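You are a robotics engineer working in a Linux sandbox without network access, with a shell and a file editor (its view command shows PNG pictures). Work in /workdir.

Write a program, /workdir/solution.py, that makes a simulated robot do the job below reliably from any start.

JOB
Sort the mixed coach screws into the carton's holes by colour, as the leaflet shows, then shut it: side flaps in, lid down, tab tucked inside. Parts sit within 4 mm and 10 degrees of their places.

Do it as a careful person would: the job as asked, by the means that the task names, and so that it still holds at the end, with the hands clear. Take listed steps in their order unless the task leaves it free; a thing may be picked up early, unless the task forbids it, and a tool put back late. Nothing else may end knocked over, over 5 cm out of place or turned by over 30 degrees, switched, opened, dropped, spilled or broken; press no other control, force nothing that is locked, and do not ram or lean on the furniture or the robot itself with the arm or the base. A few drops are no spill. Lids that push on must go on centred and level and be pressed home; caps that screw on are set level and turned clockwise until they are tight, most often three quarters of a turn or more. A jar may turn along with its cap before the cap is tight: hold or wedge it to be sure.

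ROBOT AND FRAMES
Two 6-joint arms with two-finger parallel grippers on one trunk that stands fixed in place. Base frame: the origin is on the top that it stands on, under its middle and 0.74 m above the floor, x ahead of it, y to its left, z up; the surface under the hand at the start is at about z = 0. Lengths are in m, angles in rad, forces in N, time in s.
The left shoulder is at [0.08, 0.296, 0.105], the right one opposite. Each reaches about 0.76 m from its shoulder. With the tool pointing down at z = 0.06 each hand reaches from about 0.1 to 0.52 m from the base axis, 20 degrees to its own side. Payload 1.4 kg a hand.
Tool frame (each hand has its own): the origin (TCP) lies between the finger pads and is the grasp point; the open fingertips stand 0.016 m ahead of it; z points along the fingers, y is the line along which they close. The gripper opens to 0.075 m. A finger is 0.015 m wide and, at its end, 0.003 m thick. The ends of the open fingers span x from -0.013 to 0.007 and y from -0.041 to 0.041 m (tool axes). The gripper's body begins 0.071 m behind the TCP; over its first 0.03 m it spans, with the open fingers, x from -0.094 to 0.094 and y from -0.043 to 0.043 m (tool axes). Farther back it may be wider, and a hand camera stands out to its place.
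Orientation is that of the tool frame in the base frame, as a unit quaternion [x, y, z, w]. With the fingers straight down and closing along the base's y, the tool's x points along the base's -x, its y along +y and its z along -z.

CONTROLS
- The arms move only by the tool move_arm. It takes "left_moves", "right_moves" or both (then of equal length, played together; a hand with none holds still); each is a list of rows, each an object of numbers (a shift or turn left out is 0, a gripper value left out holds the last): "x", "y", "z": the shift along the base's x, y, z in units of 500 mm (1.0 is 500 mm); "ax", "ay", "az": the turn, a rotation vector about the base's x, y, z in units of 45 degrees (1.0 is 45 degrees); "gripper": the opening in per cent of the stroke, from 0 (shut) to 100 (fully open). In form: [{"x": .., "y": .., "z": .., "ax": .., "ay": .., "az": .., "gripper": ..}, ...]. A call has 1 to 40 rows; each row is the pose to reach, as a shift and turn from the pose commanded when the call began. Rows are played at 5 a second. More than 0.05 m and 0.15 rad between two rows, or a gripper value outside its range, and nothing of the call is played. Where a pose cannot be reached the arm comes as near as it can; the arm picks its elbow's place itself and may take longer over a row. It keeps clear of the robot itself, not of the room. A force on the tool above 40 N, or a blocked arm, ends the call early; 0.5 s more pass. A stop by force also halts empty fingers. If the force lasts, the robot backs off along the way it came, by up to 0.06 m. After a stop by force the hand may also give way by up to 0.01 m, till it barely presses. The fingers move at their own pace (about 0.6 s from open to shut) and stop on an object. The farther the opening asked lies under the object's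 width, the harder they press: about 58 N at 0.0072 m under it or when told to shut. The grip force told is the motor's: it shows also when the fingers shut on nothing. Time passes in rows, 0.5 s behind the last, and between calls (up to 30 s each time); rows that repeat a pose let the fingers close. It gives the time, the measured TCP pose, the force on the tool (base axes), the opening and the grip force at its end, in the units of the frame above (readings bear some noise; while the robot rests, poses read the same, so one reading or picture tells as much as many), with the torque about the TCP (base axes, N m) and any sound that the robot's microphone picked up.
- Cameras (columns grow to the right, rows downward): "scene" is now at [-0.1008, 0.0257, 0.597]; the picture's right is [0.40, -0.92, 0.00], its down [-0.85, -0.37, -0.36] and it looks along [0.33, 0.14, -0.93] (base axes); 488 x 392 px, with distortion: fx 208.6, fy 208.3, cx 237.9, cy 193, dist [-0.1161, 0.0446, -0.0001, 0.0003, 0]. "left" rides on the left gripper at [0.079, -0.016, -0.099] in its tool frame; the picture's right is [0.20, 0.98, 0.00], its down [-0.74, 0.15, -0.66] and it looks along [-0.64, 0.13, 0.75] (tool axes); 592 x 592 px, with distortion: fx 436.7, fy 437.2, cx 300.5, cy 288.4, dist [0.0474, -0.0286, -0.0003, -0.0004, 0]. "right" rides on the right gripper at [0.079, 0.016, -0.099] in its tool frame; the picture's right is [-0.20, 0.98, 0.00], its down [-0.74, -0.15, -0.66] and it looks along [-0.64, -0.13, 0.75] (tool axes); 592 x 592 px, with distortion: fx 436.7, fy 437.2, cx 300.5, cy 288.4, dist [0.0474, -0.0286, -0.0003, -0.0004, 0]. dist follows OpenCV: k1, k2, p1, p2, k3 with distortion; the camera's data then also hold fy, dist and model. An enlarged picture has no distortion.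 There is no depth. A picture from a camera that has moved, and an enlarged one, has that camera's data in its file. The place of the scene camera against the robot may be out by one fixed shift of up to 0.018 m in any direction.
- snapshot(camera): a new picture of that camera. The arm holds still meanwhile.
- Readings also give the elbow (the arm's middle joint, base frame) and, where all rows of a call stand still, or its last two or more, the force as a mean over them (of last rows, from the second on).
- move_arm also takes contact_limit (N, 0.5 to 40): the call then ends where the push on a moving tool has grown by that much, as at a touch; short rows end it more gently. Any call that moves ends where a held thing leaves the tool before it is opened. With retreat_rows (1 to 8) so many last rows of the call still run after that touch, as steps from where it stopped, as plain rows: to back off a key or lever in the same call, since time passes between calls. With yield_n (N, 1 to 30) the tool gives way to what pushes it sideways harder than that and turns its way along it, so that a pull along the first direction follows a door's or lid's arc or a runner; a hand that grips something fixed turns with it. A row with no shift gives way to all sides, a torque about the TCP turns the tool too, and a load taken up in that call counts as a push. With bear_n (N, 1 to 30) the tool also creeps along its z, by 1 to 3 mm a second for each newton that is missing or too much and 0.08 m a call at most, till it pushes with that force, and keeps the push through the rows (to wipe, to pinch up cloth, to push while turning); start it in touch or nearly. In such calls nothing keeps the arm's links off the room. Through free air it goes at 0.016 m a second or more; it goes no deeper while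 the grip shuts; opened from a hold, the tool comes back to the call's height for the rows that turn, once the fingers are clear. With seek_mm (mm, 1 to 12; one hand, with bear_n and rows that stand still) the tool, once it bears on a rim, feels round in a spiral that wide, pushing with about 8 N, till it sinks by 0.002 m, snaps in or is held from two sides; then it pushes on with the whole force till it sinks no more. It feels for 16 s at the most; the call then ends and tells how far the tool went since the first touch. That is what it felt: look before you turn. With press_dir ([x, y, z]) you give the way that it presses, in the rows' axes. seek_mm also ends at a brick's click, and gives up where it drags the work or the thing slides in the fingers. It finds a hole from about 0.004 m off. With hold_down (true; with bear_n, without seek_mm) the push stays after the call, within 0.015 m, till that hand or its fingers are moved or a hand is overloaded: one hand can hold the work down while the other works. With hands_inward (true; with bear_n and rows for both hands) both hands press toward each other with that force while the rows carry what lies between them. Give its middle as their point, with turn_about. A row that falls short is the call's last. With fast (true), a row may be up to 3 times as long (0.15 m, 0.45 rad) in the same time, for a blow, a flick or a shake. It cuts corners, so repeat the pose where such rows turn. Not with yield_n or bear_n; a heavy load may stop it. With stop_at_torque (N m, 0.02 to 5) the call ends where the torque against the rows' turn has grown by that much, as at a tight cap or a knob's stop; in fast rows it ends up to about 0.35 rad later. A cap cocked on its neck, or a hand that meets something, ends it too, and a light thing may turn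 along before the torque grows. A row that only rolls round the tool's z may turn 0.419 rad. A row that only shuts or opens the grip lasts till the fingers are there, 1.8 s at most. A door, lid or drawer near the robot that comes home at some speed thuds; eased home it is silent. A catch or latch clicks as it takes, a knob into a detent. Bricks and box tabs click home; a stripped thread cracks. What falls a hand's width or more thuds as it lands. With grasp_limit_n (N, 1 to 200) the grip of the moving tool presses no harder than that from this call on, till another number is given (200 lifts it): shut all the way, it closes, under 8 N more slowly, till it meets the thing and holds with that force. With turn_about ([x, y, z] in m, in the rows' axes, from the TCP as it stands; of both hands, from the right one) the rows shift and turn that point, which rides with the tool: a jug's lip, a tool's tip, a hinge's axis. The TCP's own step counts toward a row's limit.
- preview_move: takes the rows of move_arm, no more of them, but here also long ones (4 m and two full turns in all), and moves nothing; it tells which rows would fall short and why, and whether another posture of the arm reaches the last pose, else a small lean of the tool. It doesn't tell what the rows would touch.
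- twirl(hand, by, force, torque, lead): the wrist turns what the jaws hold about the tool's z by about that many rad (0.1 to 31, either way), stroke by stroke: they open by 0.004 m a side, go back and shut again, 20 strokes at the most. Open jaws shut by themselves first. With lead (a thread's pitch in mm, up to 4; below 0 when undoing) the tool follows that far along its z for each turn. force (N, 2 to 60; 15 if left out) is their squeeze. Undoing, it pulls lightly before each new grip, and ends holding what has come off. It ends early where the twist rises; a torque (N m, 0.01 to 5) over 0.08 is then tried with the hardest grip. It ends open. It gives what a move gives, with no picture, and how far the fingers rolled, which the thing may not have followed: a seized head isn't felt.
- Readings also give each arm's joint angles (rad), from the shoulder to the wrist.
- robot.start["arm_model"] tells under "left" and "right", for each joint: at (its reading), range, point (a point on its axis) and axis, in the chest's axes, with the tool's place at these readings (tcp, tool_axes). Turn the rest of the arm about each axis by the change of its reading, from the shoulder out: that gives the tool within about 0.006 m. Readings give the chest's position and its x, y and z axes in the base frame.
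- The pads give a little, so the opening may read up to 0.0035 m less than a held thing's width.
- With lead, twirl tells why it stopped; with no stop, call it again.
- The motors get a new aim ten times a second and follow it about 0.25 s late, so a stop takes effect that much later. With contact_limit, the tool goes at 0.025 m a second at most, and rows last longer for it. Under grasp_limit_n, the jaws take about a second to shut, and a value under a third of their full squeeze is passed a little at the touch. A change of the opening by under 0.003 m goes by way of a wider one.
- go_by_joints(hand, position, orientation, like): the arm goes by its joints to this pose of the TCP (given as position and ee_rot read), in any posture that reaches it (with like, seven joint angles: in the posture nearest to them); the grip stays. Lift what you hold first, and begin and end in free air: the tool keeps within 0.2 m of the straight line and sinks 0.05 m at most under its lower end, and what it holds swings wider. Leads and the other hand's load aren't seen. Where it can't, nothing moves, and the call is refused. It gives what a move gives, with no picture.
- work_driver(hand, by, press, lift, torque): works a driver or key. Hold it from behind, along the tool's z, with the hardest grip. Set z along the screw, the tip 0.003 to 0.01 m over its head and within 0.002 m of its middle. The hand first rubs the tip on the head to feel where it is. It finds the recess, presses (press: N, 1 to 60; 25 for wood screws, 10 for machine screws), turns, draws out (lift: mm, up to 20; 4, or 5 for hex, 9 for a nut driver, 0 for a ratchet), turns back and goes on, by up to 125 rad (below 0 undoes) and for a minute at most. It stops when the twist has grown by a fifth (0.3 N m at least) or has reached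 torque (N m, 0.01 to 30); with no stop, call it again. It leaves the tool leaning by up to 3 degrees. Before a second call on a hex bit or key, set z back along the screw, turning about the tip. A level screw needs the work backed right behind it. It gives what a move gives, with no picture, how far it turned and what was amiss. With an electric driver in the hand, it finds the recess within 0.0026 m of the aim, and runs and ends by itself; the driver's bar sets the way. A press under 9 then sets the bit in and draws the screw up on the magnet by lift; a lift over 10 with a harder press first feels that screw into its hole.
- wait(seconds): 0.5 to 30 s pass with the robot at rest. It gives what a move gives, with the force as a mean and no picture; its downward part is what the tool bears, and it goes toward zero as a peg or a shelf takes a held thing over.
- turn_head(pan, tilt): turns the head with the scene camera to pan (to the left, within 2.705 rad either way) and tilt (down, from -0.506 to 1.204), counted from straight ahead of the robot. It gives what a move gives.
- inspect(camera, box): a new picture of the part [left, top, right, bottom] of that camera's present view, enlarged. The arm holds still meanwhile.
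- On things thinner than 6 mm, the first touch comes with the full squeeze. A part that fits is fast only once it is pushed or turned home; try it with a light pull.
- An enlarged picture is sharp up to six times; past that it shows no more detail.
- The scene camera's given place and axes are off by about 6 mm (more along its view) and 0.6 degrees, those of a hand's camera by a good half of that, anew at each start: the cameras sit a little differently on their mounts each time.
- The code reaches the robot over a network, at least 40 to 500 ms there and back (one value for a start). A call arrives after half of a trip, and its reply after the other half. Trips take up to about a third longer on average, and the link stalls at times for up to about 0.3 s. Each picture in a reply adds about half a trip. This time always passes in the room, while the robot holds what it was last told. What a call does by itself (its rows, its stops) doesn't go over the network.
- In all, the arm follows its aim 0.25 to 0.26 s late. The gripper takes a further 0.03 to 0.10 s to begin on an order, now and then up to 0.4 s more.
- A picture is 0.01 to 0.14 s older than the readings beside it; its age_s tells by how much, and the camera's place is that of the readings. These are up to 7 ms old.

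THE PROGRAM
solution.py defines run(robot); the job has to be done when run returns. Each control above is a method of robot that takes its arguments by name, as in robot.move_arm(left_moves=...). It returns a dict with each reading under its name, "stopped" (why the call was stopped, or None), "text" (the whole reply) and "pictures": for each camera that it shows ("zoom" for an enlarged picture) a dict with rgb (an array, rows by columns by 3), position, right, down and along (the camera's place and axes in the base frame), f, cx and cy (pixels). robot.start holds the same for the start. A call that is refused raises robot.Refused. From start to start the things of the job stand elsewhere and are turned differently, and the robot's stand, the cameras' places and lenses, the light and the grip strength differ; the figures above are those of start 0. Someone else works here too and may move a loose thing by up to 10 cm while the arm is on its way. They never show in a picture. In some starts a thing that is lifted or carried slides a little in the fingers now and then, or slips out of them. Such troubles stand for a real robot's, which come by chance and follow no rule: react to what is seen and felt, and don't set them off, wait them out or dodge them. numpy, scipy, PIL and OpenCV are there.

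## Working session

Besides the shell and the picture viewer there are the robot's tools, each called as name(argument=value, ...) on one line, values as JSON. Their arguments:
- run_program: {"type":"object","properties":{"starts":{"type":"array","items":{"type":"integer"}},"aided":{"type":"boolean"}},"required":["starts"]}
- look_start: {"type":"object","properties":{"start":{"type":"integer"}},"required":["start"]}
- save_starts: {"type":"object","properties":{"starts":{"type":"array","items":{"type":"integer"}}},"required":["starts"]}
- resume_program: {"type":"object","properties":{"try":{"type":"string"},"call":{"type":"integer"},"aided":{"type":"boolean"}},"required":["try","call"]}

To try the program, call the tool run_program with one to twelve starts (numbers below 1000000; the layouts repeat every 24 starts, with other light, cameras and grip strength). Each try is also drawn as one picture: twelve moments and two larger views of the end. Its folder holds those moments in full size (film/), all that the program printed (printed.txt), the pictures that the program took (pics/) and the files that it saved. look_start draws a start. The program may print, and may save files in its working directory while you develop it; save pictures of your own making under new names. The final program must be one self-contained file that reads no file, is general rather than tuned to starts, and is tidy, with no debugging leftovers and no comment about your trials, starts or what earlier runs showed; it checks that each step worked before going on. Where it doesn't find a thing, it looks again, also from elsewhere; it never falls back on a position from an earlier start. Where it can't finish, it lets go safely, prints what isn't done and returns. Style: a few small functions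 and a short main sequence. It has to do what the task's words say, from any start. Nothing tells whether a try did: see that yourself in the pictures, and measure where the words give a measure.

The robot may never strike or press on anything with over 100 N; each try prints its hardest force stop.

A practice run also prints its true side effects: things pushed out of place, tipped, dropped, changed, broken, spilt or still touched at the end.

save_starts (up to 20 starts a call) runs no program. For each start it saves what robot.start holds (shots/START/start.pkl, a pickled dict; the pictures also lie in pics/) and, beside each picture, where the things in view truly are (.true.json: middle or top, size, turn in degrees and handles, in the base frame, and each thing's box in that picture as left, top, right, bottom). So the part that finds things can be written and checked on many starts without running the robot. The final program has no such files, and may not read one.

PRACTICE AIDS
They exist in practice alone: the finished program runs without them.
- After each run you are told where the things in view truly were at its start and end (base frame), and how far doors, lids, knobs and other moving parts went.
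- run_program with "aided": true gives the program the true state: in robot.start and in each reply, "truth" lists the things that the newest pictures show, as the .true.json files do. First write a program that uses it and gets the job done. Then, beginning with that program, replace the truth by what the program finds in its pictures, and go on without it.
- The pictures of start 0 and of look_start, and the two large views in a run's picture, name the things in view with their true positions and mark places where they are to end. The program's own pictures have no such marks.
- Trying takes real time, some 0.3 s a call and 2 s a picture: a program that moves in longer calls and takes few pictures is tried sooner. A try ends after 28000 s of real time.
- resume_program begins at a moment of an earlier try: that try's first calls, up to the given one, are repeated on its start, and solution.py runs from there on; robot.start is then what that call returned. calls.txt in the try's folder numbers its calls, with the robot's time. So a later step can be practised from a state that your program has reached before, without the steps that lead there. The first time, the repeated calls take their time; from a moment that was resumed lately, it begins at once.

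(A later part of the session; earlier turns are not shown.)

```bash
cd /workdir; cat src/d_arm.py src/e_things.py
```

```text
class Arm:
    """One arm. Its poses are the true ones as far as the belief knows; its joint angles are as read."""

    def __init__(self, scene, side):
        start = scene.robot.start
        self.scene, self.side, self.chain = scene, side, Chain(start, side)
        scene.belief.reset(side, Chain.EXPECTED, Chain.SPREAD)
        scene.belief.reset(side + " camera", 0, [3.5 * MM] * 3 + [0.3 * DEG] * 3)
        self.held = None  # the pose of a held screw in the tool frame
        self.joints = self.chain.zero
        self.read(start)
        self.mount = inverse(self.chain.pose(self.joints)) @ camera_pose(start["pictures"][side])

    def read(self, reply):
        angles = np.array(reply[self.side + "_joint angles"])[Chain.JOINTS]
        turn = Rotation.from_quat(reply[self.side + "_ee_rot"]).as_matrix()
        finer = self.chain.solve(frame(reply[self.side + "_position"], turn), angles)
        keep = np.exp(-np.abs(angles - self.joints).max() / 0.3)  # the play changes as the arm moves
        self.scene.belief.drift(self.side, Chain.SPREAD[6:12] * np.sqrt(1 - keep ** 2), keep, slice(6, 12))
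        self.joints = angles if finer is None else finer
        self.gap, self.force = reply[self.side + "_finger_gap"], np.array(reply[self.side + "_ft_force"])

    @property
    def errors(self):
        return self.scene.belief[self.side]

    @property
    def pose(self):
        return self.chain.pose(self.joints, self.errors)

    def solve(self, goal, near=None):
        return self.chain.solve(goal, near, self.errors)

    def balls(self, joints, gap=None, held=None):
        """Balls that fill the upper arm (five), the forearm and wrist (seven), the hand and a held screw."""
        tool, points, axes = self.chain.links(joints, self.errors)
        line = np.vstack([points[1] + np.outer(np.arange(5) / 4, points[2] - points[1]),
                          points[2] + np.outer(np.arange(1, 6) / 5, points[3] - points[2]),
                          points[4], points[4] - 0.03 * axes[4] * axes[0, 2]])
        hand = hand_balls(round(self.gap if gap is None else gap, 3), self.side)
        screw = [] if held is None else [placed(tool @ held, SCREW_BALLS)]
        return np.vstack([np.column_stack([line, [0.04] * 12]), placed(tool, hand)] + screw)

    def room(self, joints, obstacles, gap=None, held=None):
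        """How far the arm in a posture is from boxes and balls, and its hand from its upper arm."""
        boxes, others = obstacles
        balls = self.balls(joints, gap, held)
        return min(clearance(balls[1:], boxes), spacing(balls, others), spacing(balls[12:], balls[:5]))

    def glide(self, start, end, pace=1.0):
        """Joint angles, row by row, from one posture to another."""
        poses = [self.chain.pose(joints) for joints in np.linspace(start, end, 5)]
        steps = np.array([difference(*pair) for pair in zip(poses, poses[1:])]).reshape(-1, 2, 3)
        rows = 4 * (np.linalg.norm(steps, axis=2) / (0.036, 0.12)).max() / pace
        return list(np.linspace(start, end, int(rows) + 2)[1:])

    def route(self, end):
        """A way to a posture that keeps clear of everything: straight, or by a small detour."""
        start = self.joints
        room = functools.partial(self.room, obstacles=self.scene.obstacles(self), held=self.held)
        ends = [(self.chain.pose(joints)[:3, 3], 0.7 * room(joints) - MM) for joints in (start, end)]

        def free(joints):
            place = self.chain.pose(joints)[:3, 3]
            needed = min(tight + 0.15 * np.linalg.norm(place - near) for near, tight in ends)
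            return room(joints) >= min(15 * MM, needed)

        lift, chance = np.array([0, -0.6, -0.2, -0.2, 0, 0]), np.random.default_rng(0)
        for detour in np.linspace(0, 1, 150):
            stops = [start + (end - start) * share + detour * (lift + 0.5 * chance.normal(size=6))
                     for share in (0.15, 0.85)]
            legs = list(zip([start] + stops, stops + [end]))
            if min(map(self.chain.margin, stops)) >= min(0.05, self.chain.margin(start), self.chain.margin(end)) and all(
                    free(joints) for leg in legs for joints in self.glide(*leg, pace=0.4)):
                return [joints for leg in legs for joints in self.glide(*leg)]
        raise Trouble(f"the {self.side} arm finds no free way")

    def line(self, *goals, step=15 * MM):
        """Joint angles, row by row, that take the tool straight through these poses."""
        pose, path = self.pose, [self.joints]
        for goal in goals:
            change = difference(pose, goal)
            rows = int(max(np.linalg.norm(change[:3]) / step, np.linalg.norm(change[3:]) / 0.1)) + 1
            for share in np.arange(1, rows + 1) / rows:
                path.append(self.solve(moved(pose, change * share), path[-1]))
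                if self.chain.margin(path[-1]) < 0.005:
                    raise Trouble(f"the {self.side} arm does not reach")
            pose = goal
        return path[1:]

    def rows(self, path, gap):
        """The rows of move_arm for a path. Counted from the reading, they make up for any lag."""
        grip = {} if gap is None else {"gripper": float(100 * gap / STROKE)}
        steps = [difference(self.chain.pose(self.joints), self.chain.pose(joints)) for joints in path]
        return [dict(zip(("x", "y", "z", "ax", "ay", "az"), map(float, step / ROW_UNITS)), **grip)
                for step in steps]

    def play(self, path, gap=None, **options):
        return self.scene.play({self: path}, gap, **options)

    def go(self, *goals, step=15 * MM, gap=None, **options):
        return self.play(self.line(*goals, step=step), gap, **options)

    def travel(self, goal):
        end = self.solve(goal)
        if self.chain.margin(end) < 0.02:
            raise Trouble(f"the {self.side} arm does not reach")
        self.play(self.route(end))

    def settle(self, goal):
        """Bring the tool exactly to a pose nearby."""
        for _ in range(4):
            if np.abs(difference(self.pose, goal) * (1, 1, 1, 0.05, 0.05, 0.05)).max() < 0.6 * MM:
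                return
            self.go(goal)

    def grip(self, gap, **options):
        self.play([self.joints] * 2, gap, **options)

    def rest(self):
        """Stand upright, out of the other arm's and the scene camera's way."""
        if np.abs(self.joints - REST[self.side]).max() > 0.1:
            self.play(self.route(REST[self.side]))


# ---------------------------------------------------------------- things

def trace(corners, step=3):
    """Short pieces of edge along a line through corners (mm). Seen from outside, the side on
    their right is the lighter one."""
    corners, pieces = np.array(corners, float), []
    for start, end in zip(corners, corners[1:]):
        count = max(1, round(np.linalg.norm(end - start) / step))
        shares = ((np.arange(count) + 0.5) / count)[:, None, None] + [[0], [0.001]]
        pieces.append(start + shares * (end - start))
    return np.concatenate(pieces) * MM


def ring(centre, radius, count=12):
    """The edge of a dark disc."""
    angles = np.arange(count)[:, None] * 2 * np.pi / count + [0, 0.01]
    return centre + radius * np.dstack([np.cos(angles), np.sin(angles), 0 * angles])


def blueness(rgb):
    """Tells the table from card and wood, and their lit faces from the dark ones."""
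    return (rgb[..., 2] - rgb[..., 0]) / (rgb.mean(2) / 2 + rgb.mean() / 2 + 5)


class Thing:
    """Something on the table, with edges for the cameras to find and boxes for the arms to avoid."""

    contrast = staticmethod(blueness)

    def __init__(self, belief, name):
        self.belief, self.name, self.screws = belief, name, {}

    @property
    def pose(self):
        return on_table(*self.belief[self.name])


class Block(Thing):
    """A block with four sockets; `screws` gives the colour of the screw in each full one."""

    radius, level, tile, turns = 90 * MM, BLOCK_Z, 0.16, np.arange(-135, -45, 6) * DEG

    def screw(self, socket):
        return upright(self.pose, SOCKETS[socket], HEAD_IN_BLOCK)

    def edges(self, eye):
        sides = []
        for quarter in range(4):
            side = frame(turn=(0, 0, quarter * np.pi / 2))
            face = (eye @ side[:3, 0] - BLOCK_HALF) / eye[2]  # how much of this side shows
            for height in (28,) if face < 0.01 else (28, 0) if face > 0.15 else ():
                sides.append(apply(side, trace([(55, -53, height), (55, 53, height)])))
        return np.concatenate(sides)

    def boxes(self, pose):
        return [box(pose, (-54.9, -54.9, 0.1), (54.9, 54.9, 27.9))] + [
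            part for socket in self.screws for part in screw_boxes(upright(pose, SOCKETS[socket], HEAD_IN_BLOCK))]


class Carton(Thing):
    """The carton; `screws` gives the colour in each full hole, `angles` how far each part is open."""

    radius, level, tile, turns = 90 * MM, INSERT_Z, 0.32, np.arange(-160, -20, 5) * DEG

    def __init__(self, belief, name):
        super().__init__(belief, name)
        self.angles = dict(OPEN)

    @staticmethod
    def contrast(rgb):
        return np.log(rgb[..., 2] + 10)

    def screw(self, hole):
        return upright(self.pose, HOLES[hole], HEAD_IN_CARTON)

    def edges(self, eye):
        holes = [ring(place, HOLE_RADIUS) for hole, place in enumerate(HOLES) if hole not in self.screws]
        labels = [trace([(x, y, INSERT_Z / MM) for x, y in
                         ((left, -8), (right, -8), (right, 8), (left, 8), (left, -8))][::way])
                  for left, right, way in LABELS]
        return np.concatenate(holes + labels)

    def boxes(self, pose):
        walls = [box(pose, (-75, y, 0), (75, y + 1, 56)) for y in (-45, 44)]
        walls += [box(pose, (x, -45, 0), (x + 1, 45, 56)) for x in (-75, 74)]
        cards = [box(pose @ hinge(part, self.angles), (-half, 0, -0.5), (half, length, 0.5))
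                 for part, (half, length) in CARDS.items()]
        return [box(pose, (-75, -45, 0), (75, 45, 28))] + walls + cards + [
            part for hole in self.screws for part in screw_boxes(upright(pose, HOLES[hole], HEAD_IN_CARTON))]


class Leaflet(Thing):
    """The leaflet on its stand; its frame lies in the middle of its lower edge."""

    radius, level, tile, turns = 350 * MM, 0, 0.16, np.arange(-120, -58, 3) * DEG
    SHEET = frame(turn=(63 * DEG, 0, 0))

    def edges(self, eye):
        return apply(self.SHEET, trace([(-210, 100, 0), (-210, 0, 0), (210, 0, 0), (210, 100, 0)], 6))

    def boxes(self, pose):
        return [box(pose @ self.SHEET, (-209, 1, -40), (209, 297, -1))]
```

```bash
cd /workdir; cat src/f_view.py src/g_scene.py
```

```text
# ---------------------------------------------------------------- seeing

def camera_pose(picture):
    turn = np.array([picture[axis] for axis in ("right", "down", "along")]).T
    return frame(picture["position"], Rotation.from_matrix(turn).as_matrix())


def sample(image, pixels):
    return ndimage.map_coordinates(image, (pixels[..., 1], pixels[..., 0]), order=1, mode="nearest")


def normals(pieces):
    """Unit vectors to the lighter side of pieces of edge in a picture."""
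    along = pieces[:, 1] - pieces[:, 0]
    return along[:, ::-1] * (-1, 1) / np.linalg.norm(along, axis=1, keepdims=True)


class View:
    """A picture and the camera that took it: the scene camera, or that of an arm."""

    def __init__(self, scene, picture, arm=None):
        self.scene, self.arm = scene, arm
        self.names = (arm.side + " camera", arm.side) if arm else ("scene camera",)
        self.rgb, self.stated = picture["rgb"].astype(np.float32), camera_pose(picture)
        if arm:  # count the camera's stated place from the tool
            self.joints, self.stated = arm.joints, inverse(arm.chain.pose(arm.joints)) @ self.stated
        self.focal = np.array([picture["f"], picture.get("fy", picture["f"])])
        self.centre, self.dist = np.array([picture["cx"], picture["cy"]]), picture.get("dist", (0, 0))
        self.free = self.free_of(np.vstack([a.balls(a.joints, held=a.held) for a in scene.arms.values()]))

    def pose(self, belief=None):
        belief = belief or self.scene.belief
        pose = self.stated @ frame(*belief[self.names[0]].reshape(2, 3))
        return self.arm.chain.pose(self.joints, belief[self.arm.side]) @ pose if self.arm else pose

    def pixels(self, points, belief=None):
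        local = apply(inverse(self.pose(belief)), points)
        flat = local[..., :2] / np.maximum(local[..., 2:], MM)
        square = np.minimum((flat ** 2).sum(-1, keepdims=True), 3)
        return flat * (1 + self.dist[0] * square + self.dist[1] * square ** 2) * self.focal + self.centre

    def scale(self, points, belief=None):
        """Pixels a metre at these points."""
        return self.focal[0] / np.maximum(apply(inverse(self.pose(belief)), points)[..., 2], MM)

    def free_of(self, balls):
        """A mask of the pixels that these balls do not cover."""
        free = np.pad(np.ones(np.array(self.rgb.shape[:2]) - 8, np.uint8), 4)
        for pixel, scale, radius in zip(self.pixels(balls[:, :3]), self.scale(balls[:, :3]), balls[:, 3]):
            if self.focal[0] / scale > radius + 15 * MM:
                cv2.circle(free, tuple(map(int, pixel)), int(scale * (radius + 2 * MM)), 0, -1)
        return free

    def search(self, thing, centre, reach, turns):
        """The best match of a thing's edges within reach of a place, as its score and x, y, yaw."""
        cell, eye, middle = thing.radius / 60, self.pose()[:3, 3], np.array([*centre, thing.level])
        steps = np.arange(-int(reach / cell) - 60, int(reach / cell) + 61) * cell
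        pixels = self.pixels(middle + np.dstack(np.meshgrid(steps, -steps, [0])))
        blur = max(0.5, self.scale(middle) * cell / 2)
        plan = sample(cv2.GaussianBlur(thing.contrast(self.rgb), None, min(blur, 6)), pixels)
        free = sample(self.free, pixels).astype(np.float32)
        slope = np.dstack(np.gradient(cv2.GaussianBlur(plan, None, 1.0))[::-1])
        slope *= free[..., None] / np.sqrt((slope ** 2).sum(2, keepdims=True) + 0.03 ** 2)
        best = (-np.inf, None)
        for turn in turns:
            pose = on_table(*centre, turn)
            edges = apply(pose, thing.edges(apply(inverse(pose), eye)))
            edges = edges[~hidden(eye, edges[:, 0], thing.boxes(pose))]
            edges = eye + (edges - eye) * (eye[2] - thing.level) / (eye[2] - edges[..., 2:])
            pieces = (edges - middle)[..., :2] * (1, -1) / cell + 60
            model = np.zeros((121, 121, 2), np.float32)
            np.add.at(model, tuple(np.clip(pieces[:, 0].round().astype(int), 0, 120).T[::-1]), normals(pieces))
            seen = cv2.matchTemplate(free, np.linalg.norm(model, axis=2), cv2.TM_CCORR)
            scores = cv2.matchTemplate(slope, model, cv2.TM_CCORR) / np.sqrt(np.maximum(seen, 0) + 10)
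            _, score, _, (column, row) = cv2.minMaxLoc(scores)
            if score > best[0]:
                best = score, np.array([centre[0] + steps[column + 60], centre[1] - steps[row + 60], turn])
        return best

    def match(self, image, edges, belief, reach):
        """Where edges (base frame) show in the picture: the pixels, normals, and which were found."""
        pieces, span = self.pixels(edges, belief), max(1.5, reach * np.median(self.scale(edges[:, 0], belief)))
        across, steps = normals(pieces), np.arange(-int(4 * span) - 4, int(4 * span) + 5) / 4
        profile = sample(image, pieces[:, :1] + steps[:, None] * across[:, None])
        rise, steps = profile[:, 8:] - profile[:, :-8], steps[4:-4]
        peak = (rise * (1 - 0.3 * (steps / span) ** 2)).argmax(1)
        found = (rise.max(1) > 0.08) & (peak > 0) & (peak < len(steps) - 1)
        return pieces[:, 0] + steps[peak, None] * across, across, found

    def fit(self, thing, prior, reaches=(4 * MM, 2.5 * MM, 1.5 * MM, 1 * MM)):
        """Refine a belief by the thing's edges. Gives it, and the count and share of edges that fit."""
        image, belief, good = cv2.GaussianBlur(thing.contrast(self.rgb), None, 0.8), prior, []
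        others = self.scene.boxes(without=thing)
        for reach in reaches:
            pose, eye = on_table(*belief[thing.name]), self.pose(belief)[:3, 3]
            local = thing.edges(apply(inverse(pose), eye))
            points = apply(pose, local[:, 0])
            local = local[(sample(self.free, self.pixels(points, belief)) > 0)
                          & ~hidden(eye, points, thing.boxes(pose) + others)]
            if len(local) < 12:
                return prior, 0, 0
            targets, across, found = self.match(image, apply(pose, local), belief, reach)
            if found.sum() < 12:
                return prior, 0, 0
            scale = np.median(self.scale(points, belief))
            noise = (0.3 + 0.1 * MM * scale) * np.sqrt(found.sum() / 12)

            def misfit(trial):
                pixels = self.pixels(apply(on_table(*trial[thing.name]), local[found, 0]), trial)
                return ((pixels - targets[found]) * across[found]).sum(1) / noise

            tolerance = max(0.7, reach * scale / 2.5) / noise
            belief, _ = prior.given(misfit, (*self.names, thing.name), belief, tolerance)
            good = np.abs(misfit(belief)) < 1.5 * tolerance
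            self.kept = thing.name, local[found, 0][good], targets[found][good], across[found][good], noise
        return belief, good.sum(), good.sum() / len(local)

    def locate(self, thing, reach=30 * MM, turn=10 * DEG):
        """Find a thing near its believed place and learn from that. Tells whether it was found."""
        belief, place = self.scene.belief.copy(), self.scene.belief[thing.name]
        belief.drift(thing.name, (0.2 * MM, 0.2 * MM, 0.1 * DEG))
        _, seen = self.search(thing, place[:2], reach, place[2] + np.arange(-turn, turn + 0.01, 2.5 * DEG))
        marks = np.array([(x, y, thing.level) for x in (-0.04, 0.04) for y in (-0.03, 0.03)])
        pixels = self.pixels(apply(on_table(*seen), marks))
        noise = 4 * MM * self.scale(apply(on_table(*seen), marks))[:, None]

        def misfit(trial):
            return ((self.pixels(apply(on_table(*trial[thing.name]), marks), trial) - pixels) / noise).ravel()

        rough, surprise = belief.given(misfit, (*self.names, thing.name))
        if surprise > 4:  # it has been moved
            belief.reset(thing.name, seen, UNKNOWN_PLACE)
            rough, _ = belief.given(misfit, (*self.names, thing.name))
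        fitted, count, share = self.fit(thing, rough)
        self.scene.note("locate", self.names[-1], thing.name, count, share, surprise)
        if count >= 20 and share >= 0.55:
            self.scene.belief.adopt(fitted)
        return count >= 20 and share >= 0.55

    def colour(self, screw):
        """The colour of the top of a screw's head."""
        pixels = self.pixels(apply(screw, ring((0, 0, -HEAD_HALF), 3 * MM)[:, 0]))
        return np.array([np.median(sample(self.rgb[..., channel], pixels)) for channel in range(3)])

    def fingertips(self):
        """Learn how a hand's camera sits from where it sees the open fingertips."""
        belief, arm = self.scene.belief, self.arm
        tips = apply(arm.pose, [(6 * MM, way * (arm.gap / 2 + 1.4 * MM), 15 * MM) for way in (-1, 1)])
        seen = []
        for left, top in self.pixels(tips).astype(int) - 45:
            window = cv2.resize(self.rgb[top:top + 90, left:left + 90].max(2), None, fx=4, fy=4)
            labels, count = ndimage.label(window < (np.percentile(window, 2) + np.median(window)) / 2)
            rows, columns = np.nonzero(labels == 1 + np.bincount(labels[-1], minlength=count + 1)[1:].argmax())
            seen.append((left + (columns[rows < rows.min() + 8].mean() + 0.5) / 4 - 0.5, top + rows.min() / 4 - 0.5))
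        fitted, surprise = belief.given(lambda trial: (self.pixels(tips, trial) - seen).ravel() / 0.8, self.names[:1])
        self.scene.note("tips", self.names[1], surprise, fitted[self.names[0]][:3] / MM)
        if surprise < 4.5:
            belief.adopt(fitted)
        return surprise < 4.5


def screw_colour(rgb, wood):
    """The name of the colour seen at the place of a screw's head; None if that is the bare block."""
    red, green, blue = rgb + 5
    if blue / red < 0.65 and green / red > 0.66:
        return "yellow"
    if green / red < 0.75 or blue / red > 1.3:
        return None
    return "zinc" if red > 0.8 * wood[0] else "black"


class Scene:
    """The robot and the things around it."""

    def __init__(self, robot):
        self.robot, self.belief, self.things = robot, Belief(), []
        self.belief.reset("scene camera", 0, [10 * MM] * 3 + [0.7 * DEG] * 3)
        self.arms = {side: Arm(self, side) for side in ("left", "right")}
        self.carton, self.leaflet = Carton(self.belief, "carton"), Leaflet(self.belief, "leaflet")
        self.blocks = [Block(self.belief, name) for name in ("first block", "second block")]
        self.overview = None

    def note(self, *words):
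        pass

    def boxes(self, without=None):
        return [part for thing in self.things if thing is not without for part in thing.boxes(thing.pose)]

    def nearest_arm(self, thing):
        return self.arms["left" if thing.pose[1, 3] > self.carton.pose[1, 3] else "right"]

    def obstacles(self, arm, without=None, resting=False):
        """The boxes and the balls that an arm has to keep clear of."""
        other, = (other for other in self.arms.values() if other is not arm)
        return SURROUNDINGS + self.boxes(without), other.balls(REST[other.side] if resting else other.joints)

    def play(self, paths, gap=None, **options):
        """Move the arms along paths of joint angles. Tells whether a touch ended the move."""
        count = max(map(len, paths.values()))
        for first in range(0, count, 20):
            part = slice(first, min(first + 20, count))
            moves = {arm.side + "_moves": arm.rows((path + path[-1:] * count)[part], gap)
                     for arm, path in paths.items()}
            reply = self.robot.move_arm(**moves, **options)
            for arm in self.arms.values():
                arm.read(reply)
            if reply["stopped"] and "contact_limit" in options:
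                return True
            if reply["stopped"] or "out of reach" in reply["text"]:
                raise Trouble(f"a move ended early: {reply['stopped'] or 'out of reach'}")
        return False

    def look(self, arm=None):
        name = arm.side if arm else "scene"
        return View(self, self.robot.snapshot(camera=name)["pictures"][name], arm)

    def zoom(self, centre, radius):
        """An enlarged picture of a place from the scene camera."""
        size = np.array(self.overview.rgb.shape[1::-1])
        half = size * np.clip(radius * self.overview.scale(centre) / size[1], 1 / 12, 0.5)
        middle = np.clip(self.overview.pixels(centre), half, size - half)
        reply = self.robot.inspect(camera="scene", box=[int(value) for value in (*(middle - half), *(middle + half))])
        return View(self, reply["pictures"]["zoom"])

    def find(self, thing):
        """Look for a thing all over the table with the scene camera, and add it to the known ones."""
        places = itertools.product(np.arange(0.06, 0.38, thing.tile) + thing.tile / 2,
                                   np.arange(-0.38, 0.58, thing.tile) + thing.tile / 2)
        matches = [self.overview.search(thing, place, 0.55 * thing.tile, thing.turns) for place in places]
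        ranked = [place for _, place in sorted(matches, key=lambda match: -match[0])
                  if all(np.linalg.norm(place[:2] - other.pose[:2, 3]) > 0.09 for other in self.things)]
        for place in ranked[:3]:
            self.belief.reset(thing.name, place, UNKNOWN_PLACE)
            if self.zoom(np.array([*place[:2], thing.level]), thing.radius + 15 * MM).locate(thing):
                self.things.append(thing)
                return thing
        raise Trouble(f"the {thing.name} is not to be seen")

    def rest(self):
        for arm in sorted(self.arms.values(), key=lambda arm: -arm.pose[2, 3]):
            arm.rest()

    def survey(self, pan=0.3):
        """Find the things and the colours of the screws in the blocks, with the arms out of the way."""
        self.robot.turn_head(pan=pan, tilt=1.05)
        self.overview, self.things = self.look(), []
        self.find(self.carton)
        for block in self.blocks:
            self.find(block)
            view = self.zoom(apply(block.pose, (0, 0, BLOCK_Z)), 75 * MM)
            wood = np.median([view.colour(block.pose @ frame((x, y, BLOCK_Z + HEAD_HALF)))
                              for x, y in ((0, 0), (0.04, 0), (-0.04, 0), (0, 0.04), (0, -0.04))], axis=0)
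            colours = [view.colour(block.screw(socket)) for socket in range(4)]
            self.note("colours", wood, colours)
            block.screws = {socket: name for socket, rgb in enumerate(colours) if (name := screw_colour(rgb, wood))}
        self.find(self.leaflet)
```

```bash
cd /workdir; cat src/h_sort.py src/z_main.py; cat dev/dbg.py dev/resume.py dev/build.sh dev/x1.py
```

```text
# ---------------------------------------------------------------- sorting

def in_hand(lean):
    """The pose in the tool frame of an upright screw taken with this lean."""
    return frame(GRIP_POINT, attitude(0, lean).T @ attitude(0))


def ease(arm, poses, obstacles, gap, held=None, wanted=5 * MM):
    """How well an arm reaches these poses: 1 at best, under 0 if it does not or would touch something."""
    worst, joints = 1, None
    for pose in poses:
        joints = arm.solve(pose, joints)
        worst = min(worst, (arm.chain.margin(joints) - 0.03) / 0.15)
        if worst < 0:
            break
        worst = min(worst, arm.room(joints, obstacles, gap, held) / wanted)
    return worst


def best_grip(arm, screw, held, obstacles, gap):
    """Of the six ways to hold a standing screw by its flats, the best: its ease and the tool's pose."""
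    ways = []
    for turn in np.arange(6) * 60 * DEG:
        tool = screw @ frame(turn=(0, 0, turn)) @ inverse(held)
        score = ease(arm, [raised(tool, height * MM) for height in (35, 2, 15)], obstacles, gap)
        ways.append((score - 0.1 * abs(arm.solve(tool)[5]) if score > 0 else score, tool))
    return max(ways, key=lambda way: way[0])


def plan(scene, colour, arms):
    """Choose a screw of this colour, its hole, the arm and its lean."""
    carton, choices = scene.carton, []
    holes = [hole for hole, name in enumerate(HOLE_COLOURS) if name == colour and hole not in carton.screws]
    for arm, lean in itertools.product(arms, (8, 15, 22, 29, 36, 43)):
        obstacles, held = scene.obstacles(arm, resting=True), in_hand(lean)
        picks = [(best_grip(arm, block.screw(socket), held, obstacles, PICK_GAP)[0], block, socket)
                 for block in scene.blocks for socket, name in block.screws.items()
                 if name == colour and scene.nearest_arm(block) is arm]
        if picks:
            pick_ease, block, socket = max(picks, key=lambda pick: pick[0])
            for hole in holes:
                place_ease, _ = best_grip(arm, carton.screw(hole), held, obstacles, RELEASE_GAP)
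                near = HOLES[hole][0] * (1 if arm.side == "right" else -1)
                score = min(pick_ease, place_ease)
                choices.append((score > 0, score + 30 * near - abs(lean - 22) / 100, arm, lean, block, socket, hole))
    return max(choices, key=lambda choice: choice[:2], default=(False,))


def above(arm, pose, least=30 * MM, most=65 * MM):
    """The pose straight above this one, as high as the arm comfortably goes."""
    heights = np.arange(most, least, -5 * MM)
    fits = (height for height in heights if arm.chain.margin(arm.solve(raised(pose, height))) > 0.04)
    return raised(pose, next(fits, least))


def viewpoint(arm, thing, heading, lean=20, wanted=20 * MM):
    """A tool pose, turned about as asked, from which the hand's camera has the thing in view."""
    target, obstacles = apply(thing.pose, (0, 0, thing.level)), arm.scene.obstacles(arm)
    for swing, tip, distance in itertools.product((0, 25, -25, 50, -50, 80, -80), (0, 12, -12, 24), (0.21, 0.24, 0.27)):
        sight = apply(arm.mount, np.array([0, -0.35, 0.94]) * distance)
        pose = tool_at(target, attitude(heading + swing, lean + tip), sight)
        if ease(arm, [pose], obstacles, PICK_GAP, arm.held, wanted) >= 0.99:
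            return pose
    raise Trouble(f"the {arm.side} hand gets no view of the {thing.name}")


def heading_of(tool):
    """The heading and the lean of a tool pose."""
    return np.arctan2(-tool[0, 1], tool[1, 1]) / DEG, np.arcsin(-tool[2, 0]) / DEG


def check(arm, thing, **search):
    """Look at a thing with the hand's camera; it must be about where it was."""
    view = arm.scene.look(arm)
    if not view.locate(thing, **search):
        raise Trouble(f"the {thing.name} is not where it was")
    return view


def calibrate(arm):
    """Learn the errors of an arm's readings by looking at the carton from two sides."""
    carton = arm.scene.carton
    away = carton.pose[:2, 3] - arm.chain.points[0, :2]
    for swing in (-25, 25):
        arm.travel(viewpoint(arm, carton, np.arctan2(away[1], away[0]) / DEG + swing, wanted=35 * MM))
        check(arm, carton, reach=45 * MM)


def pick(arm, block, socket, lean):
    """Take a screw out of its block."""
    scene, held = arm.scene, in_hand(lean)

    def grip_pose():
        score, tool = best_grip(arm, block.screw(socket), held, scene.obstacles(arm), PICK_GAP)
        if score < 0:
            raise Trouble("the screw is out of reach")
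        return tool

    arm.grip(PICK_GAP)
    arm.travel(viewpoint(arm, block, *heading_of(grip_pose())))
    check(arm, block)
    place = inverse(block.pose) @ grip_pose()
    arm.travel(raised(block.pose @ place, 25 * MM))
    check(arm, block, reach=8 * MM, turn=2.5 * DEG)
    if arm.go(block.pose @ place, step=5 * MM, contact_limit=15):
        raise Trouble("the fingers met something above the screw")
    arm.settle(block.pose @ place)
    held[[0, 2], 3] = apply(inverse(arm.pose), block.screw(socket)[:3, 3])[[0, 2]]
    arm.grip(0)
    scene.note("gripped", arm.gap, held[:3, 3] / MM)
    if not HEAD_FLATS - 2 * MM < arm.gap < HEAD_FLATS + 0.5 * MM:
        raise Trouble("the fingers did not get the screw by its flats")
    arm.held = held
    colour = block.screws.pop(socket)
    arm.go(above(arm, arm.pose), step=8 * MM)
    return colour


def place(arm, hole, colour):
    """Put the held screw into its hole."""
    scene, carton = arm.scene, arm.scene.carton

    def grip_pose():
        score, tool = best_grip(arm, carton.screw(hole), arm.held, scene.obstacles(arm), RELEASE_GAP)
        if score < 0:
            raise Trouble("the hole is out of reach")
        return tool

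    arm.travel(viewpoint(arm, carton, *heading_of(grip_pose())))
    check(arm, carton)
    seat = inverse(carton.pose) @ grip_pose()
    arm.travel(above(arm, carton.pose @ seat))
    for shift in ((0, 0), (0, 0), (2.5, 0), (-2.5, 0), (0, 2.5), (0, -2.5), (5, 0), (-5, 0)):
        aim = seat @ frame(np.array([*shift, 0]) * MM)
        arm.go(raised(carton.pose @ aim, 31 * MM))
        check(arm, carton, reach=8 * MM, turn=2.5 * DEG)
        arm.settle(raised(carton.pose @ aim, 29 * MM))
        scene.note("over hole", hole)
        arm.go(raised(carton.pose @ aim, 15 * MM), step=3 * MM)
        scene.note("probe", arm.force, difference(carton.pose @ seat, arm.pose)[:3] / MM)
        if difference(carton.pose @ seat, arm.pose)[2] < 20 * MM:
            break
    else:
        raise Trouble("the screw does not go into its hole")
    arm.go(raised(arm.pose, -difference(carton.pose @ seat, arm.pose)[2]), step=4 * MM)
    scene.note("seated", arm.force, difference(carton.pose @ seat, arm.pose)[:3] / MM)
    arm.grip(RELEASE_GAP)
    arm.held, carton.screws[hole] = None, colour
    scene.belief.drift(carton.name, (1 * MM, 1 * MM, 0.5 * DEG))
    arm.go(above(arm, arm.pose))


def sort(scene):
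    for arm in reversed(scene.arms.values()):
        scene.rest()
        calibrate(arm)
    last = arm
    for colour in HOLE_COLOURS:
        arms = list(scene.arms.values())
        choice = plan(scene, colour, [last]) if last else (False,)
        if not choice[0]:
            choice = plan(scene, colour, arms)
        if not choice[0]:
            raise Trouble(f"no {colour} screw can be brought to its hole")
        _, score, arm, lean, block, socket, hole = choice
        scene.note("plan", colour, arm.side, lean, block.name, socket, hole, score)
        if last and last is not arm:
            last.rest()
        place(arm, hole, pick(arm, block, socket, lean))
        last = arm
    last.rest()


def stand_up(scene):
    """Draw both hands back and up, away from the things, and find their cameras' places."""
    paths = {}
    for side, arm in scene.arms.items():
        drawn_back = np.r_[arm.joints[0], -0.5, arm.joints[2:]]
        paths[arm] = arm.glide(arm.joints, drawn_back) + arm.glide(drawn_back, REST[side])
    scene.play(paths, STROKE)
    for arm in scene.arms.values():
        scene.look(arm).fingertips()


def run(robot):
    scene = Scene(robot)
    stand_up(scene)
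    scene.survey()
    sort(scene)


# ======== development harness (not part of the final program)
import pickle, time, traceback, os
np.set_printoptions(precision=2, suppress=True, linewidth=200)
class Recorder:
    def __init__(s, robot):
        s._r = robot; s.start = robot.start; s.Refused = robot.Refused; s.log = []; s.truth = robot.start.get('truth', []); s.time = 0
    def __getattr__(s, name):
        def call(**kw):
            r = getattr(s._r, name)(**kw)
            s.log.append((name, kw, r)); s.truth = r.get('truth', s.truth); s.time = r.get('time', s.time)
            if r.get('stopped'): NOTE.write('   STOP %s\n' % r['stopped'])
            for l in r['text'].split('\n'):
                if 'sound' in l.lower() or 'heard' in l.lower(): NOTE.write('   TEXT %s\n' % l[:300])
            return r
        return call
NOTE = open('notes.txt', 'w')
def _fmt(w):
    if isinstance(w, (float, np.floating)): return '%.3g' % w
    if isinstance(w, (list, tuple)): return '[' + ' '.join(map(_fmt, w)) + ']'
    return str(w)
def _true_carton(s):
    t = [t for t in s.robot.truth if t['name'] == 'coach screw carton']
    return on_table(*t[0]['centre'][:2], t[0]['yaw'] * DEG) if t else None
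def _note(s, *words):
    extra = ''
    if words[0] == 'locate':
        p = s.belief[words[2]] if words[2] in s.belief.slots else None
        ts = [t for t in s.robot.truth if t['name'] in ('coach screw carton', 'screw block') and np.linalg.norm(p[:2] - t['centre'][:2]) < .05]
        if ts: extra = ' prior err %s %.1f' % ((p[:2] - ts[0]['centre'][:2]) / MM, p[2] / DEG - ts[0]['yaw'])
    if words[0] in ('over hole', 'seated', 'plan', 'truth') and _true_carton(s) is not None:
        C = inverse(_true_carton(s))
        for t in s.robot.truth:
            if t['name'].endswith('coach screw'):
                p = apply(C, t['centre']) / MM
                if abs(p[0]) < 90 and abs(p[1]) < 60: extra += ' %s%s t%s y%.0f' % (t['name'][0], p.round().astype(int), t['tilt'], (t['yaw'] - yaw_of(inverse(C)) / DEG + 30) % 60 - 30)
    NOTE.write('#%d t%.0f %s%s\n' % (len(s.robot.log) if not isinstance(getattr(s.robot._r, '__dict__', {}).get('i'), int) else s.robot._r.i + s.robot._r.__dict__.get('extra', 0), s.robot.time, ' '.join(map(_fmt, words)), extra)); NOTE.flush()
Scene.note = _note
_run = run
def run(robot):
    rec = Recorder(robot); t0 = time.time()
    try: _run(rec)
    except Exception: traceback.print_exc(file=NOTE); print(traceback.format_exc()[-300:])
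    NOTE.write('real %.0f s cpu %.0f\n' % (time.time() - t0, time.process_time())); NOTE.flush()
    pickle.dump((rec.start, rec.log), open('log.pkl', 'wb'))


# ======== resume harness: the first N calls come from the log of the earlier try
class Switch(BaseException): pass
class Resumed:
    def __init__(s, robot, folder, n, experiment=None):
        s.real = robot; s.Refused = robot.Refused; s.start, s.old = pickle.load(open('/workdir/' + folder + '/log.pkl', 'rb'))
        s.old = s.old[:n]; s.i = 0; s.experiment = experiment; s.last = None; s.extra = 0
    def __getattr__(s, name):
        def call(**kw):
            if s.i < len(s.old) and s.old[s.i][0] != name:
                if name == 'move_arm': return s.last
                while s.i < len(s.old) and s.old[s.i][0] == 'move_arm':
                    s.last = s.old[s.i][2]; s.i += 1
                    for a in SCENE[0].arms.values(): a.read(s.last)
            if s.i < len(s.old):
                assert s.old[s.i][0] == name, ('diverged', s.i, name)
                s.i += 1
                if name == 'move_arm': s.last = s.old[s.i - 1][2]
                return s.old[s.i - 1][2]
            if s.experiment:
                e, s.experiment = s.experiment, None
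                import sys
                L = {}; f = sys._getframe(); fs = []
                while f: fs.append(f); f = f.f_back
                for f in fs[::-1]:
                    if f.f_code.co_filename.endswith('solution.py'): L.update(f.f_locals)
                NOTE.write('==== experiment\n')
                e(SCENE[0], L); raise Trouble('experiment over')
            s.extra += 1
            return getattr(s.real, name)(**kw)
        return call
SCENE = []
_init = Scene.__init__
def _init2(s, r): SCENE.append(s); _init(s, r)
Scene.__init__ = _init2
_run2 = run
def run(robot): _run2(Resumed(robot, *RESUME))
#!/bin/bash
cd /workdir
cat src/*.py "$@" > solution.py
python3 -c "import ast,sys;ast.parse(open('solution.py').read())"
def experiment(s, L):
    arm = s.arms['left']; carton = s.carton
    arm.grip(0, grasp_limit_n=200)
    seat = carton.pose @ L['seat']
    for dx, dy in [(0,0),(1.5,0),(-1.5,0),(0,1.5),(0,-1.5),(3,0),(-3,0),(0,3),(0,-3),(0,0)]:
        top = frame(carton.pose[:3,:3] @ [dx*MM, dy*MM, 0]) @ raised(seat, 29*MM)
        arm.go(top); arm.settle(top)
        s.note('truth', 'top', dx, dy, inverse(carton.pose)[:3,:3] @ difference(seat, arm.pose)[:3] / MM)
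        for d in (7, 14):
            arm.go(raised(top, -d*MM), step=3*MM)
            s.note('truth', '   ', d, inverse(carton.pose)[:3,:3] @ difference(seat, arm.pose)[:3] / MM, arm.force)
        arm.go(raised(top, 2*MM))
RESUME = ('runs/014_start1', 39, experiment)
```

```bash
cd /workdir; dev/build.sh dev/dbg.py
```

```text
(no output)
```

run_program(starts=[1], aided=true)

```text
start 1: the program ran to its end; ended at 334 s after 205 calls; force stops 0; side effects: none; picture: runs/017_start1/film.png
truly, at the start (base frame, m): coach screw carton middle [0.131, 0.016, 0.028], turned -71.0 degrees; yellow coach screw middle [0.171, 0.312, 0.029], turned -53.0 degrees; yellow coach screw middle [0.241, 0.303, 0.029], turned -53.0 degrees; yellow coach screw middle [0.189, -0.247, 0.029], turned -78.0 degrees; yellow coach screw middle [0.227, -0.188, 0.029], turned -78.0 degrees; black coach screw middle [0.202, 0.272, 0.029], turned -53.0 degrees; black coach screw middle [0.238, -0.237, 0.029], turned -78.0 degrees; zinc coach screw middle [0.211, 0.342, 0.029], turned -53.0 degrees; zinc coach screw middle [0.178, -0.199, 0.029], turned -78.0 degrees; leaflet middle [0.428, 0.382, 0.133], turned -88.0 degrees; screw block middle [0.206, 0.307, 0.014], turned -53.0 degrees; screw block middle [0.208, -0.218, 0.014], turned -78.0 degrees; coach screw carton tab middle [0.222, 0.047, 0.132], turned to 36.0 degrees (shut 5.0, open 100.0); coach screw carton lid middle [0.199, 0.039, 0.092], turned to 128.0 degrees (shut 0.0, open 200.0); left coach screw carton flap middle [0.102, 0.097, 0.069], turned to 132.0 degrees (shut 0.0, open 200.0); right coach screw carton flap middle [0.159, -0.067, 0.068], turned to 138.0 degrees (shut 0.0,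 open 200.0)
truly, at the end (base frame, m): coach screw carton middle [0.132, 0.013, 0.028], turned -71.0 degrees; yellow coach screw middle [0.097, 0.055, 0.027], turned 168.0 degrees; yellow coach screw middle [0.134, 0.068, 0.027], turned 169.0 degrees; yellow coach screw middle [0.108, 0.023, 0.027], turned -71.0 degrees; yellow coach screw middle [0.145, 0.036, 0.027], turned -11.0 degrees; black coach screw middle [0.156, 0.003, 0.027], turned 169.0 degrees; black coach screw middle [0.118, -0.009, 0.027], turned -11.0 degrees; zinc coach screw middle [0.129, -0.042, 0.027], turned 169.0 degrees; zinc coach screw middle [0.167, -0.028, 0.027], turned -11.0 degrees; leaflet middle [0.428, 0.382, 0.133], turned -88.0 degrees; screw block middle [0.206, 0.307, 0.014], turned -53.0 degrees; screw block middle [0.207, -0.218, 0.014], turned -78.0 degrees; coach screw carton tab middle [0.224, 0.045, 0.131], turned to 36.0 degrees (shut 5.0, open 100.0); right coach screw carton flap middle [0.16, -0.069, 0.068], turned to 138.1 degrees (shut 0.0, open 200.0)
truly, parts that move: coach screw carton tab turns from 5 (shut) to 100 (open) degrees: 36 at the start, 36 to 36 on the way, 36 at the end; coach screw carton lid turns from 0 (shut) to 200 (open) degrees: 128 at the start, 128 to 129.2 on the way, 129.2 at the end; left coach screw carton flap turns from 0 (shut) to 200 (open) degrees: 132 at the start, 132 to 132.1 on the way, 132.1 at the end; right coach screw carton flap turns from 0 (shut) to 200 (open) degrees: 138 at the start, 138 to 138.1 on the way, 138.1 at the end
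```

```bash
cd /workdir; cat runs/017_start1/notes.txt | cut -c1-260
```

```text
#2 t4 tips left 2.21 [2.18 3.17 6.48]
#3 t4 tips right 0.887 [-2.38  1.02  0.34]
#6 t5 locate scene camera carton 212 0.981 0.0291 prior err [12.5  7.5] 1.0
#7 t5 locate scene camera first block 195 0.929 0.158 prior err [10.  10.5] -3.0
#8 t5 colours [100.12  67.8   54.47] [[186.03 185.33 187.1 ] [173.46 132.84  48.64] [157.6  118.97  43.23] [29.09 26.54 24.67]]
#9 t5 locate scene camera second block 161 0.988 0.166 prior err [ 8.5 13.5] 2.0
#10 t5 colours [85.01 60.96 52.44] [[152.05 114.41  42.9 ] [146.39 145.8  150.08] [33.98 31.23 29.95] [147.2  108.63  39.01]]
#11 t5 locate scene camera leaflet 73 0.702 0.114
#13 t20 locate right carton 216 1 0.832 prior err [3.42 6.37] 0.2
#15 t24 locate right carton 189 1 1.06 prior err [3.19 4.86] 0.4
#19 t36 locate left carton 204 0.986 2.3 prior err [2.36 5.64] 0.2
#21 t39 locate left carton 187 0.974 1.76 prior err [1.91 1.27] -0.0
#21 t39 plan yellow left 22 second block 3 0 2.46
#24 t48 locate left second block 98 1 2.36 prior err [ 3.6  -1.26] 0.2
#26 t50 locate left second block 62 1 0.704 prior err [-2.92  1.77] 0.6
#30 t55 gripped 0.0119 [-2.2   0.    5.68]
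#34 t66 locate left carton 141 0.986 0.907 prior err [-2.95 -0.93] 0.2
#37 t69 locate left carton 70 0.972 0.724 prior err [-3.1  -1.03] 0.2
#38 t70 over hole 0 y[-49  20  56] t0 y0
#39 t72 probe [ 0.5 -0.1 -0.4] [-0.09 -0.59 15.11]
#40 t73 seated [-0.4  0.4  0.8] [-0.69 -0.52 -0.01] y[-51  20  27] t1 y0
#42 t76 plan yellow left 15 second block 0 1 2.41 y[-51  20  27] t0 y0
#46 t85 locate left second block 93 1 0.653 prior err [-3.26  1.42] 0.6
#48 t88 locate left second block 124 1 0 prior err [-3.22  1.49] 0.6
#54 t94 gripped 0.0115 [-1.21  0.    6.32]
#58 t105 locate left carton 144 0.993 0.602 prior err [-2.86  0.72] 0.2
#61 t108 locate left carton 171 0.994 0.525 prior err [-2.68 -0.15] -0.0
#65 t112 over hole 1 y[-50 -21  56] t0 y0 y[-51  20  27] t0 y0
#66 t114 probe [ 0.6 -0.3  0.6] [ 0.4   0.86 16.19]
#67 t115 seated [-0.3  0.7  0.3] [1.3  0.61 1.12] y[-51 -19  28] t0 y-1 y[-51  20  27] t0 y0
#69 t118 plan yellow right 22 first block 1 2 0.452 y[-51 -19  27] t0 y-1 y[-51  20  27] t0 y0
#74 t131 locate right first block 97 1 1.2 prior err [-2.01 -0.92] 0.3
#76 t133 locate right first block 68 1 0 prior err [-4.86 -0.97] 0.1
#78 t137 gripped 0.012 [-2.33  0.    5.71]
#81 t143 locate right carton 159 1 0 prior err [-5.82  0.87] -0.2
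#84 t146 locate right carton 108 0.991 0.684 prior err [-5.54  0.61] -0.1
#86 t148 over hole 2 y[-51 -19  27] t0 y-1 y[-51  20  27] t0 y0 y[-19  19  54] t0 y0
#87 t150 probe [-0.1 -0.1  0.3] [-0.11 -0.04 17.09]
#88 t152 seated [-0.7 -1.7  1.6] [0.7  0.64 0.5 ] y[-50 -20  27] t0 y0 y[-52  19  27] t0 y0 y[-18  20  27] t0 y0
#90 t154 plan yellow right 22 first block 2 3 0.103 y[-50 -20  27] t0 y0 y[-52  19  27] t0 y0 y[-17  21  27] t2 y0
#93 t160 locate right first block 91 0.91 1.22 prior err [-5.42 -1.35] -0.0
#95 t162 locate right first block 151 0.853 0 prior err [-5.26 -1.05] -0.0
#98 t166 gripped 0.0121 [-2.17  0.    6.22]
#101 t172 locate right carton 162 1 0.54 prior err [-5.33 -0.33] -0.2
#104 t175 locate right carton 137 1 0 prior err [-5.54  0.05] -0.1
#105 t177 over hole 3 y[-50 -20  27] t0 y0 y[-52  19  27] t0 y0 y[-18 -21  56] t0 y0 y[-17  21  27] t2 y0
#106 t178 probe [-1.1 -0.4  0. ] [ 1.08  1.31 15.68]
#107 t180 seated [-0.3  0.4 -0.7] [ 1.01  0.61 -0.21] y[-51 -19  27] t0 y0 y[-52  19  27] t0 y0 y[-17 -19  27] t0 y0 y[-17  21  27] t3 y0
#109 t183 plan black right 15 first block 3 5 1.43 y[-51 -19  27] t0 y-1 y[-51  20  27] t0 y0 y[-17 -19  27] t0 y0 y[-18  20  27] t0 y0
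#112 t188 locate right first block 101 1 0.717 prior err [-4.3  -1.15] -0.1
#114 t190 locate right first block 80 1 0.729 prior err [-4.27 -1.42] -0.2
#118 t196 gripped 0.0119 [-1.81  0.    5.52]
#121 t202 locate right carton 143 1 0.64 prior err [-4.51 -0.35] -0.1
#124 t205 locate right carton 117 0.983 1.26 prior err [-5.31 -0.01] -0.1
#128 t209 over hole 5 y[-51 -19  27] t0 y-1 y[-51  20  27] t0 y0 y[-17 -19  27] t0 y0 y[-18  20  27] t0 y0 b[ 16 -21  55] t0 y0
#129 t211 probe [-0.8 -0.3  0.8] [ 0.41  0.06 17.57]
#130 t212 seated [ 0.2 -1.   3.8] [ 0.23 -0.3   0.15] y[-51 -19  27] t0 y-1 y[-51  20  27] t0 y0 y[-17 -19  27] t0 y0 y[-18  20  27] t0 y0 b[ 16 -20  27] t0 y0
#132 t215 plan black left 22 second block 2 4 0.393 y[-51 -19  27] t0 y-1 y[-51  20  27] t0 y0 y[-17 -19  27] t0 y0 y[-18  20  27] t0 y0 b[ 16 -20  27] t0 y0
#136 t225 locate left second block 102 1 6.76e-21 prior err [-4.33  1.05] 0.3
#138 t227 locate left second block 142 0.993 0 prior err [-4.26  1.04] 0.2
#140 t231 gripped 0.0123 [-2.14  0.    5.91]
#144 t240 locate left carton 91 0.968 0.55 prior err [-5.22 -0.13] -0.2
#147 t244 locate left carton 90 0.968 0.88 prior err [-5.67 -0.54] -0.4
#151 t247 over hole 4 y[-51 -19  27] t0 y-1 y[-51  20  27] t0 y0 y[-17 -19  27] t0 y0 y[-18  20  27] t0 y0 b[18 20 56] t1 y1 b[ 16 -20  27] t0 y0
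#152 t249 probe [ 1.  -0.6  1.1] [-0.73  0.12 19.12]
#153 t251 seated [ 0.7 -0.4  2.7] [-0.8   0.35 -0.44] y[-50 -20  27] t0 y-1 y[-51  20  27] t0 y0 y[-17 -19  27] t0 y0 y[-18  20  27] t0 y0 b[18 20 27] t1 y0 b[ 17 -21  27] t0 y0
#155 t254 plan zinc left 22 second block 1 7 -0.571 y[-50 -20  27] t0 y-1 y[-51  20  27] t0 y0 y[-16 -20  27] t0 y0 y[-18  20  27] t0 y0 b[17 19 27] t0 y0 b[ 17 -21  27] t0 y0
#159 t263 locate left second block 96 1 0.705 prior err [-4.13  0.97] 0.3
#161 t265 locate left second block 74 1 1.03 prior err [-4.13  1.12] 0.3
#165 t270 gripped 0.0123 [-1.71  0.    5.35]
#169 t280 locate left carton 71 0.986 0.567 prior err [-6.26 -0.46] -0.2
#172 t283 locate left carton 70 1 0.83 prior err [-6.34 -0.93] -0.4
#176 t287 over hole 7 y[-50 -20  27] t0 y-1 y[-51  20  27] t0 y0 y[-16 -20  27] t0 y0 y[-18  20  27] t0 y0 b[17 19 27] t0 y0 b[ 17 -21  27] t0 y0 z[ 52 -21  57] t1 y0
#177 t289 probe [-0.5  0.8  0.3] [-0.5   0.77 17.45]
#178 t291 seated [1.  1.  0.5] [-1.35  0.37  0.53] y[-51 -19  27] t0 y-1 y[-51  20  27] t0 y0 y[-17 -19  27] t0 y0 y[-18  20  27] t0 y0 b[17 19 27] t0 y0 b[ 16 -20  27] t0 y0 z[ 51 -21  29] t0 y0
#180 t294 plan zinc right 22 first block 0 6 2.48 y[-51 -19  27] t0 y-1 y[-51  20  27] t0 y0 y[-17 -19  27] t0 y0 y[-18  20  27] t0 y0 b[17 19 27] t0 y0 b[ 16 -20  27] t0 y0 z[ 51 -21  27] t0 y0
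#185 t304 locate right first block 112 1 6e-20 prior err [-4.44 -1.68] -0.2
#187 t306 locate right first block 153 0.962 0 prior err [-4.62 -1.7 ] -0.2
#191 t311 gripped 0.0121 [-1.81  0.    5.75]
#194 t317 locate right carton 96 1 0 prior err [-6.12  0.52] -0.3
#197 t320 locate right carton 79 0.94 0.753 prior err [-6.05  0.54] -0.1
#200 t324 over hole 6 y[-51 -19  27] t0 y-1 y[-51  20  27] t0 y0 y[-17 -19  27] t0 y0 y[-18  20  27] t0 y0 b[17 19 27] t0 y0 b[ 16 -20  27] t0 y0 z[ 51 -21  27] t0 y0 z[49 20 55] t1 y-1
#201 t325 probe [-0.3  0.6  0.8] [ 0.   -1.09 18.11]
#202 t327 seated [-1.   1.   0.4] [-0.28  0.18  0.04] y[-51 -19  27] t0 y-1 y[-51  20  27] t0 y0 y[-17 -19  27] t0 y0 y[-18  20  27] t0 y0 b[17 19 27] t0 y0 b[ 16 -20  27] t0 y0 z[ 51 -21  27] t0 y0 z[50 20 27] t1 y0
real 418 s cpu 51
```

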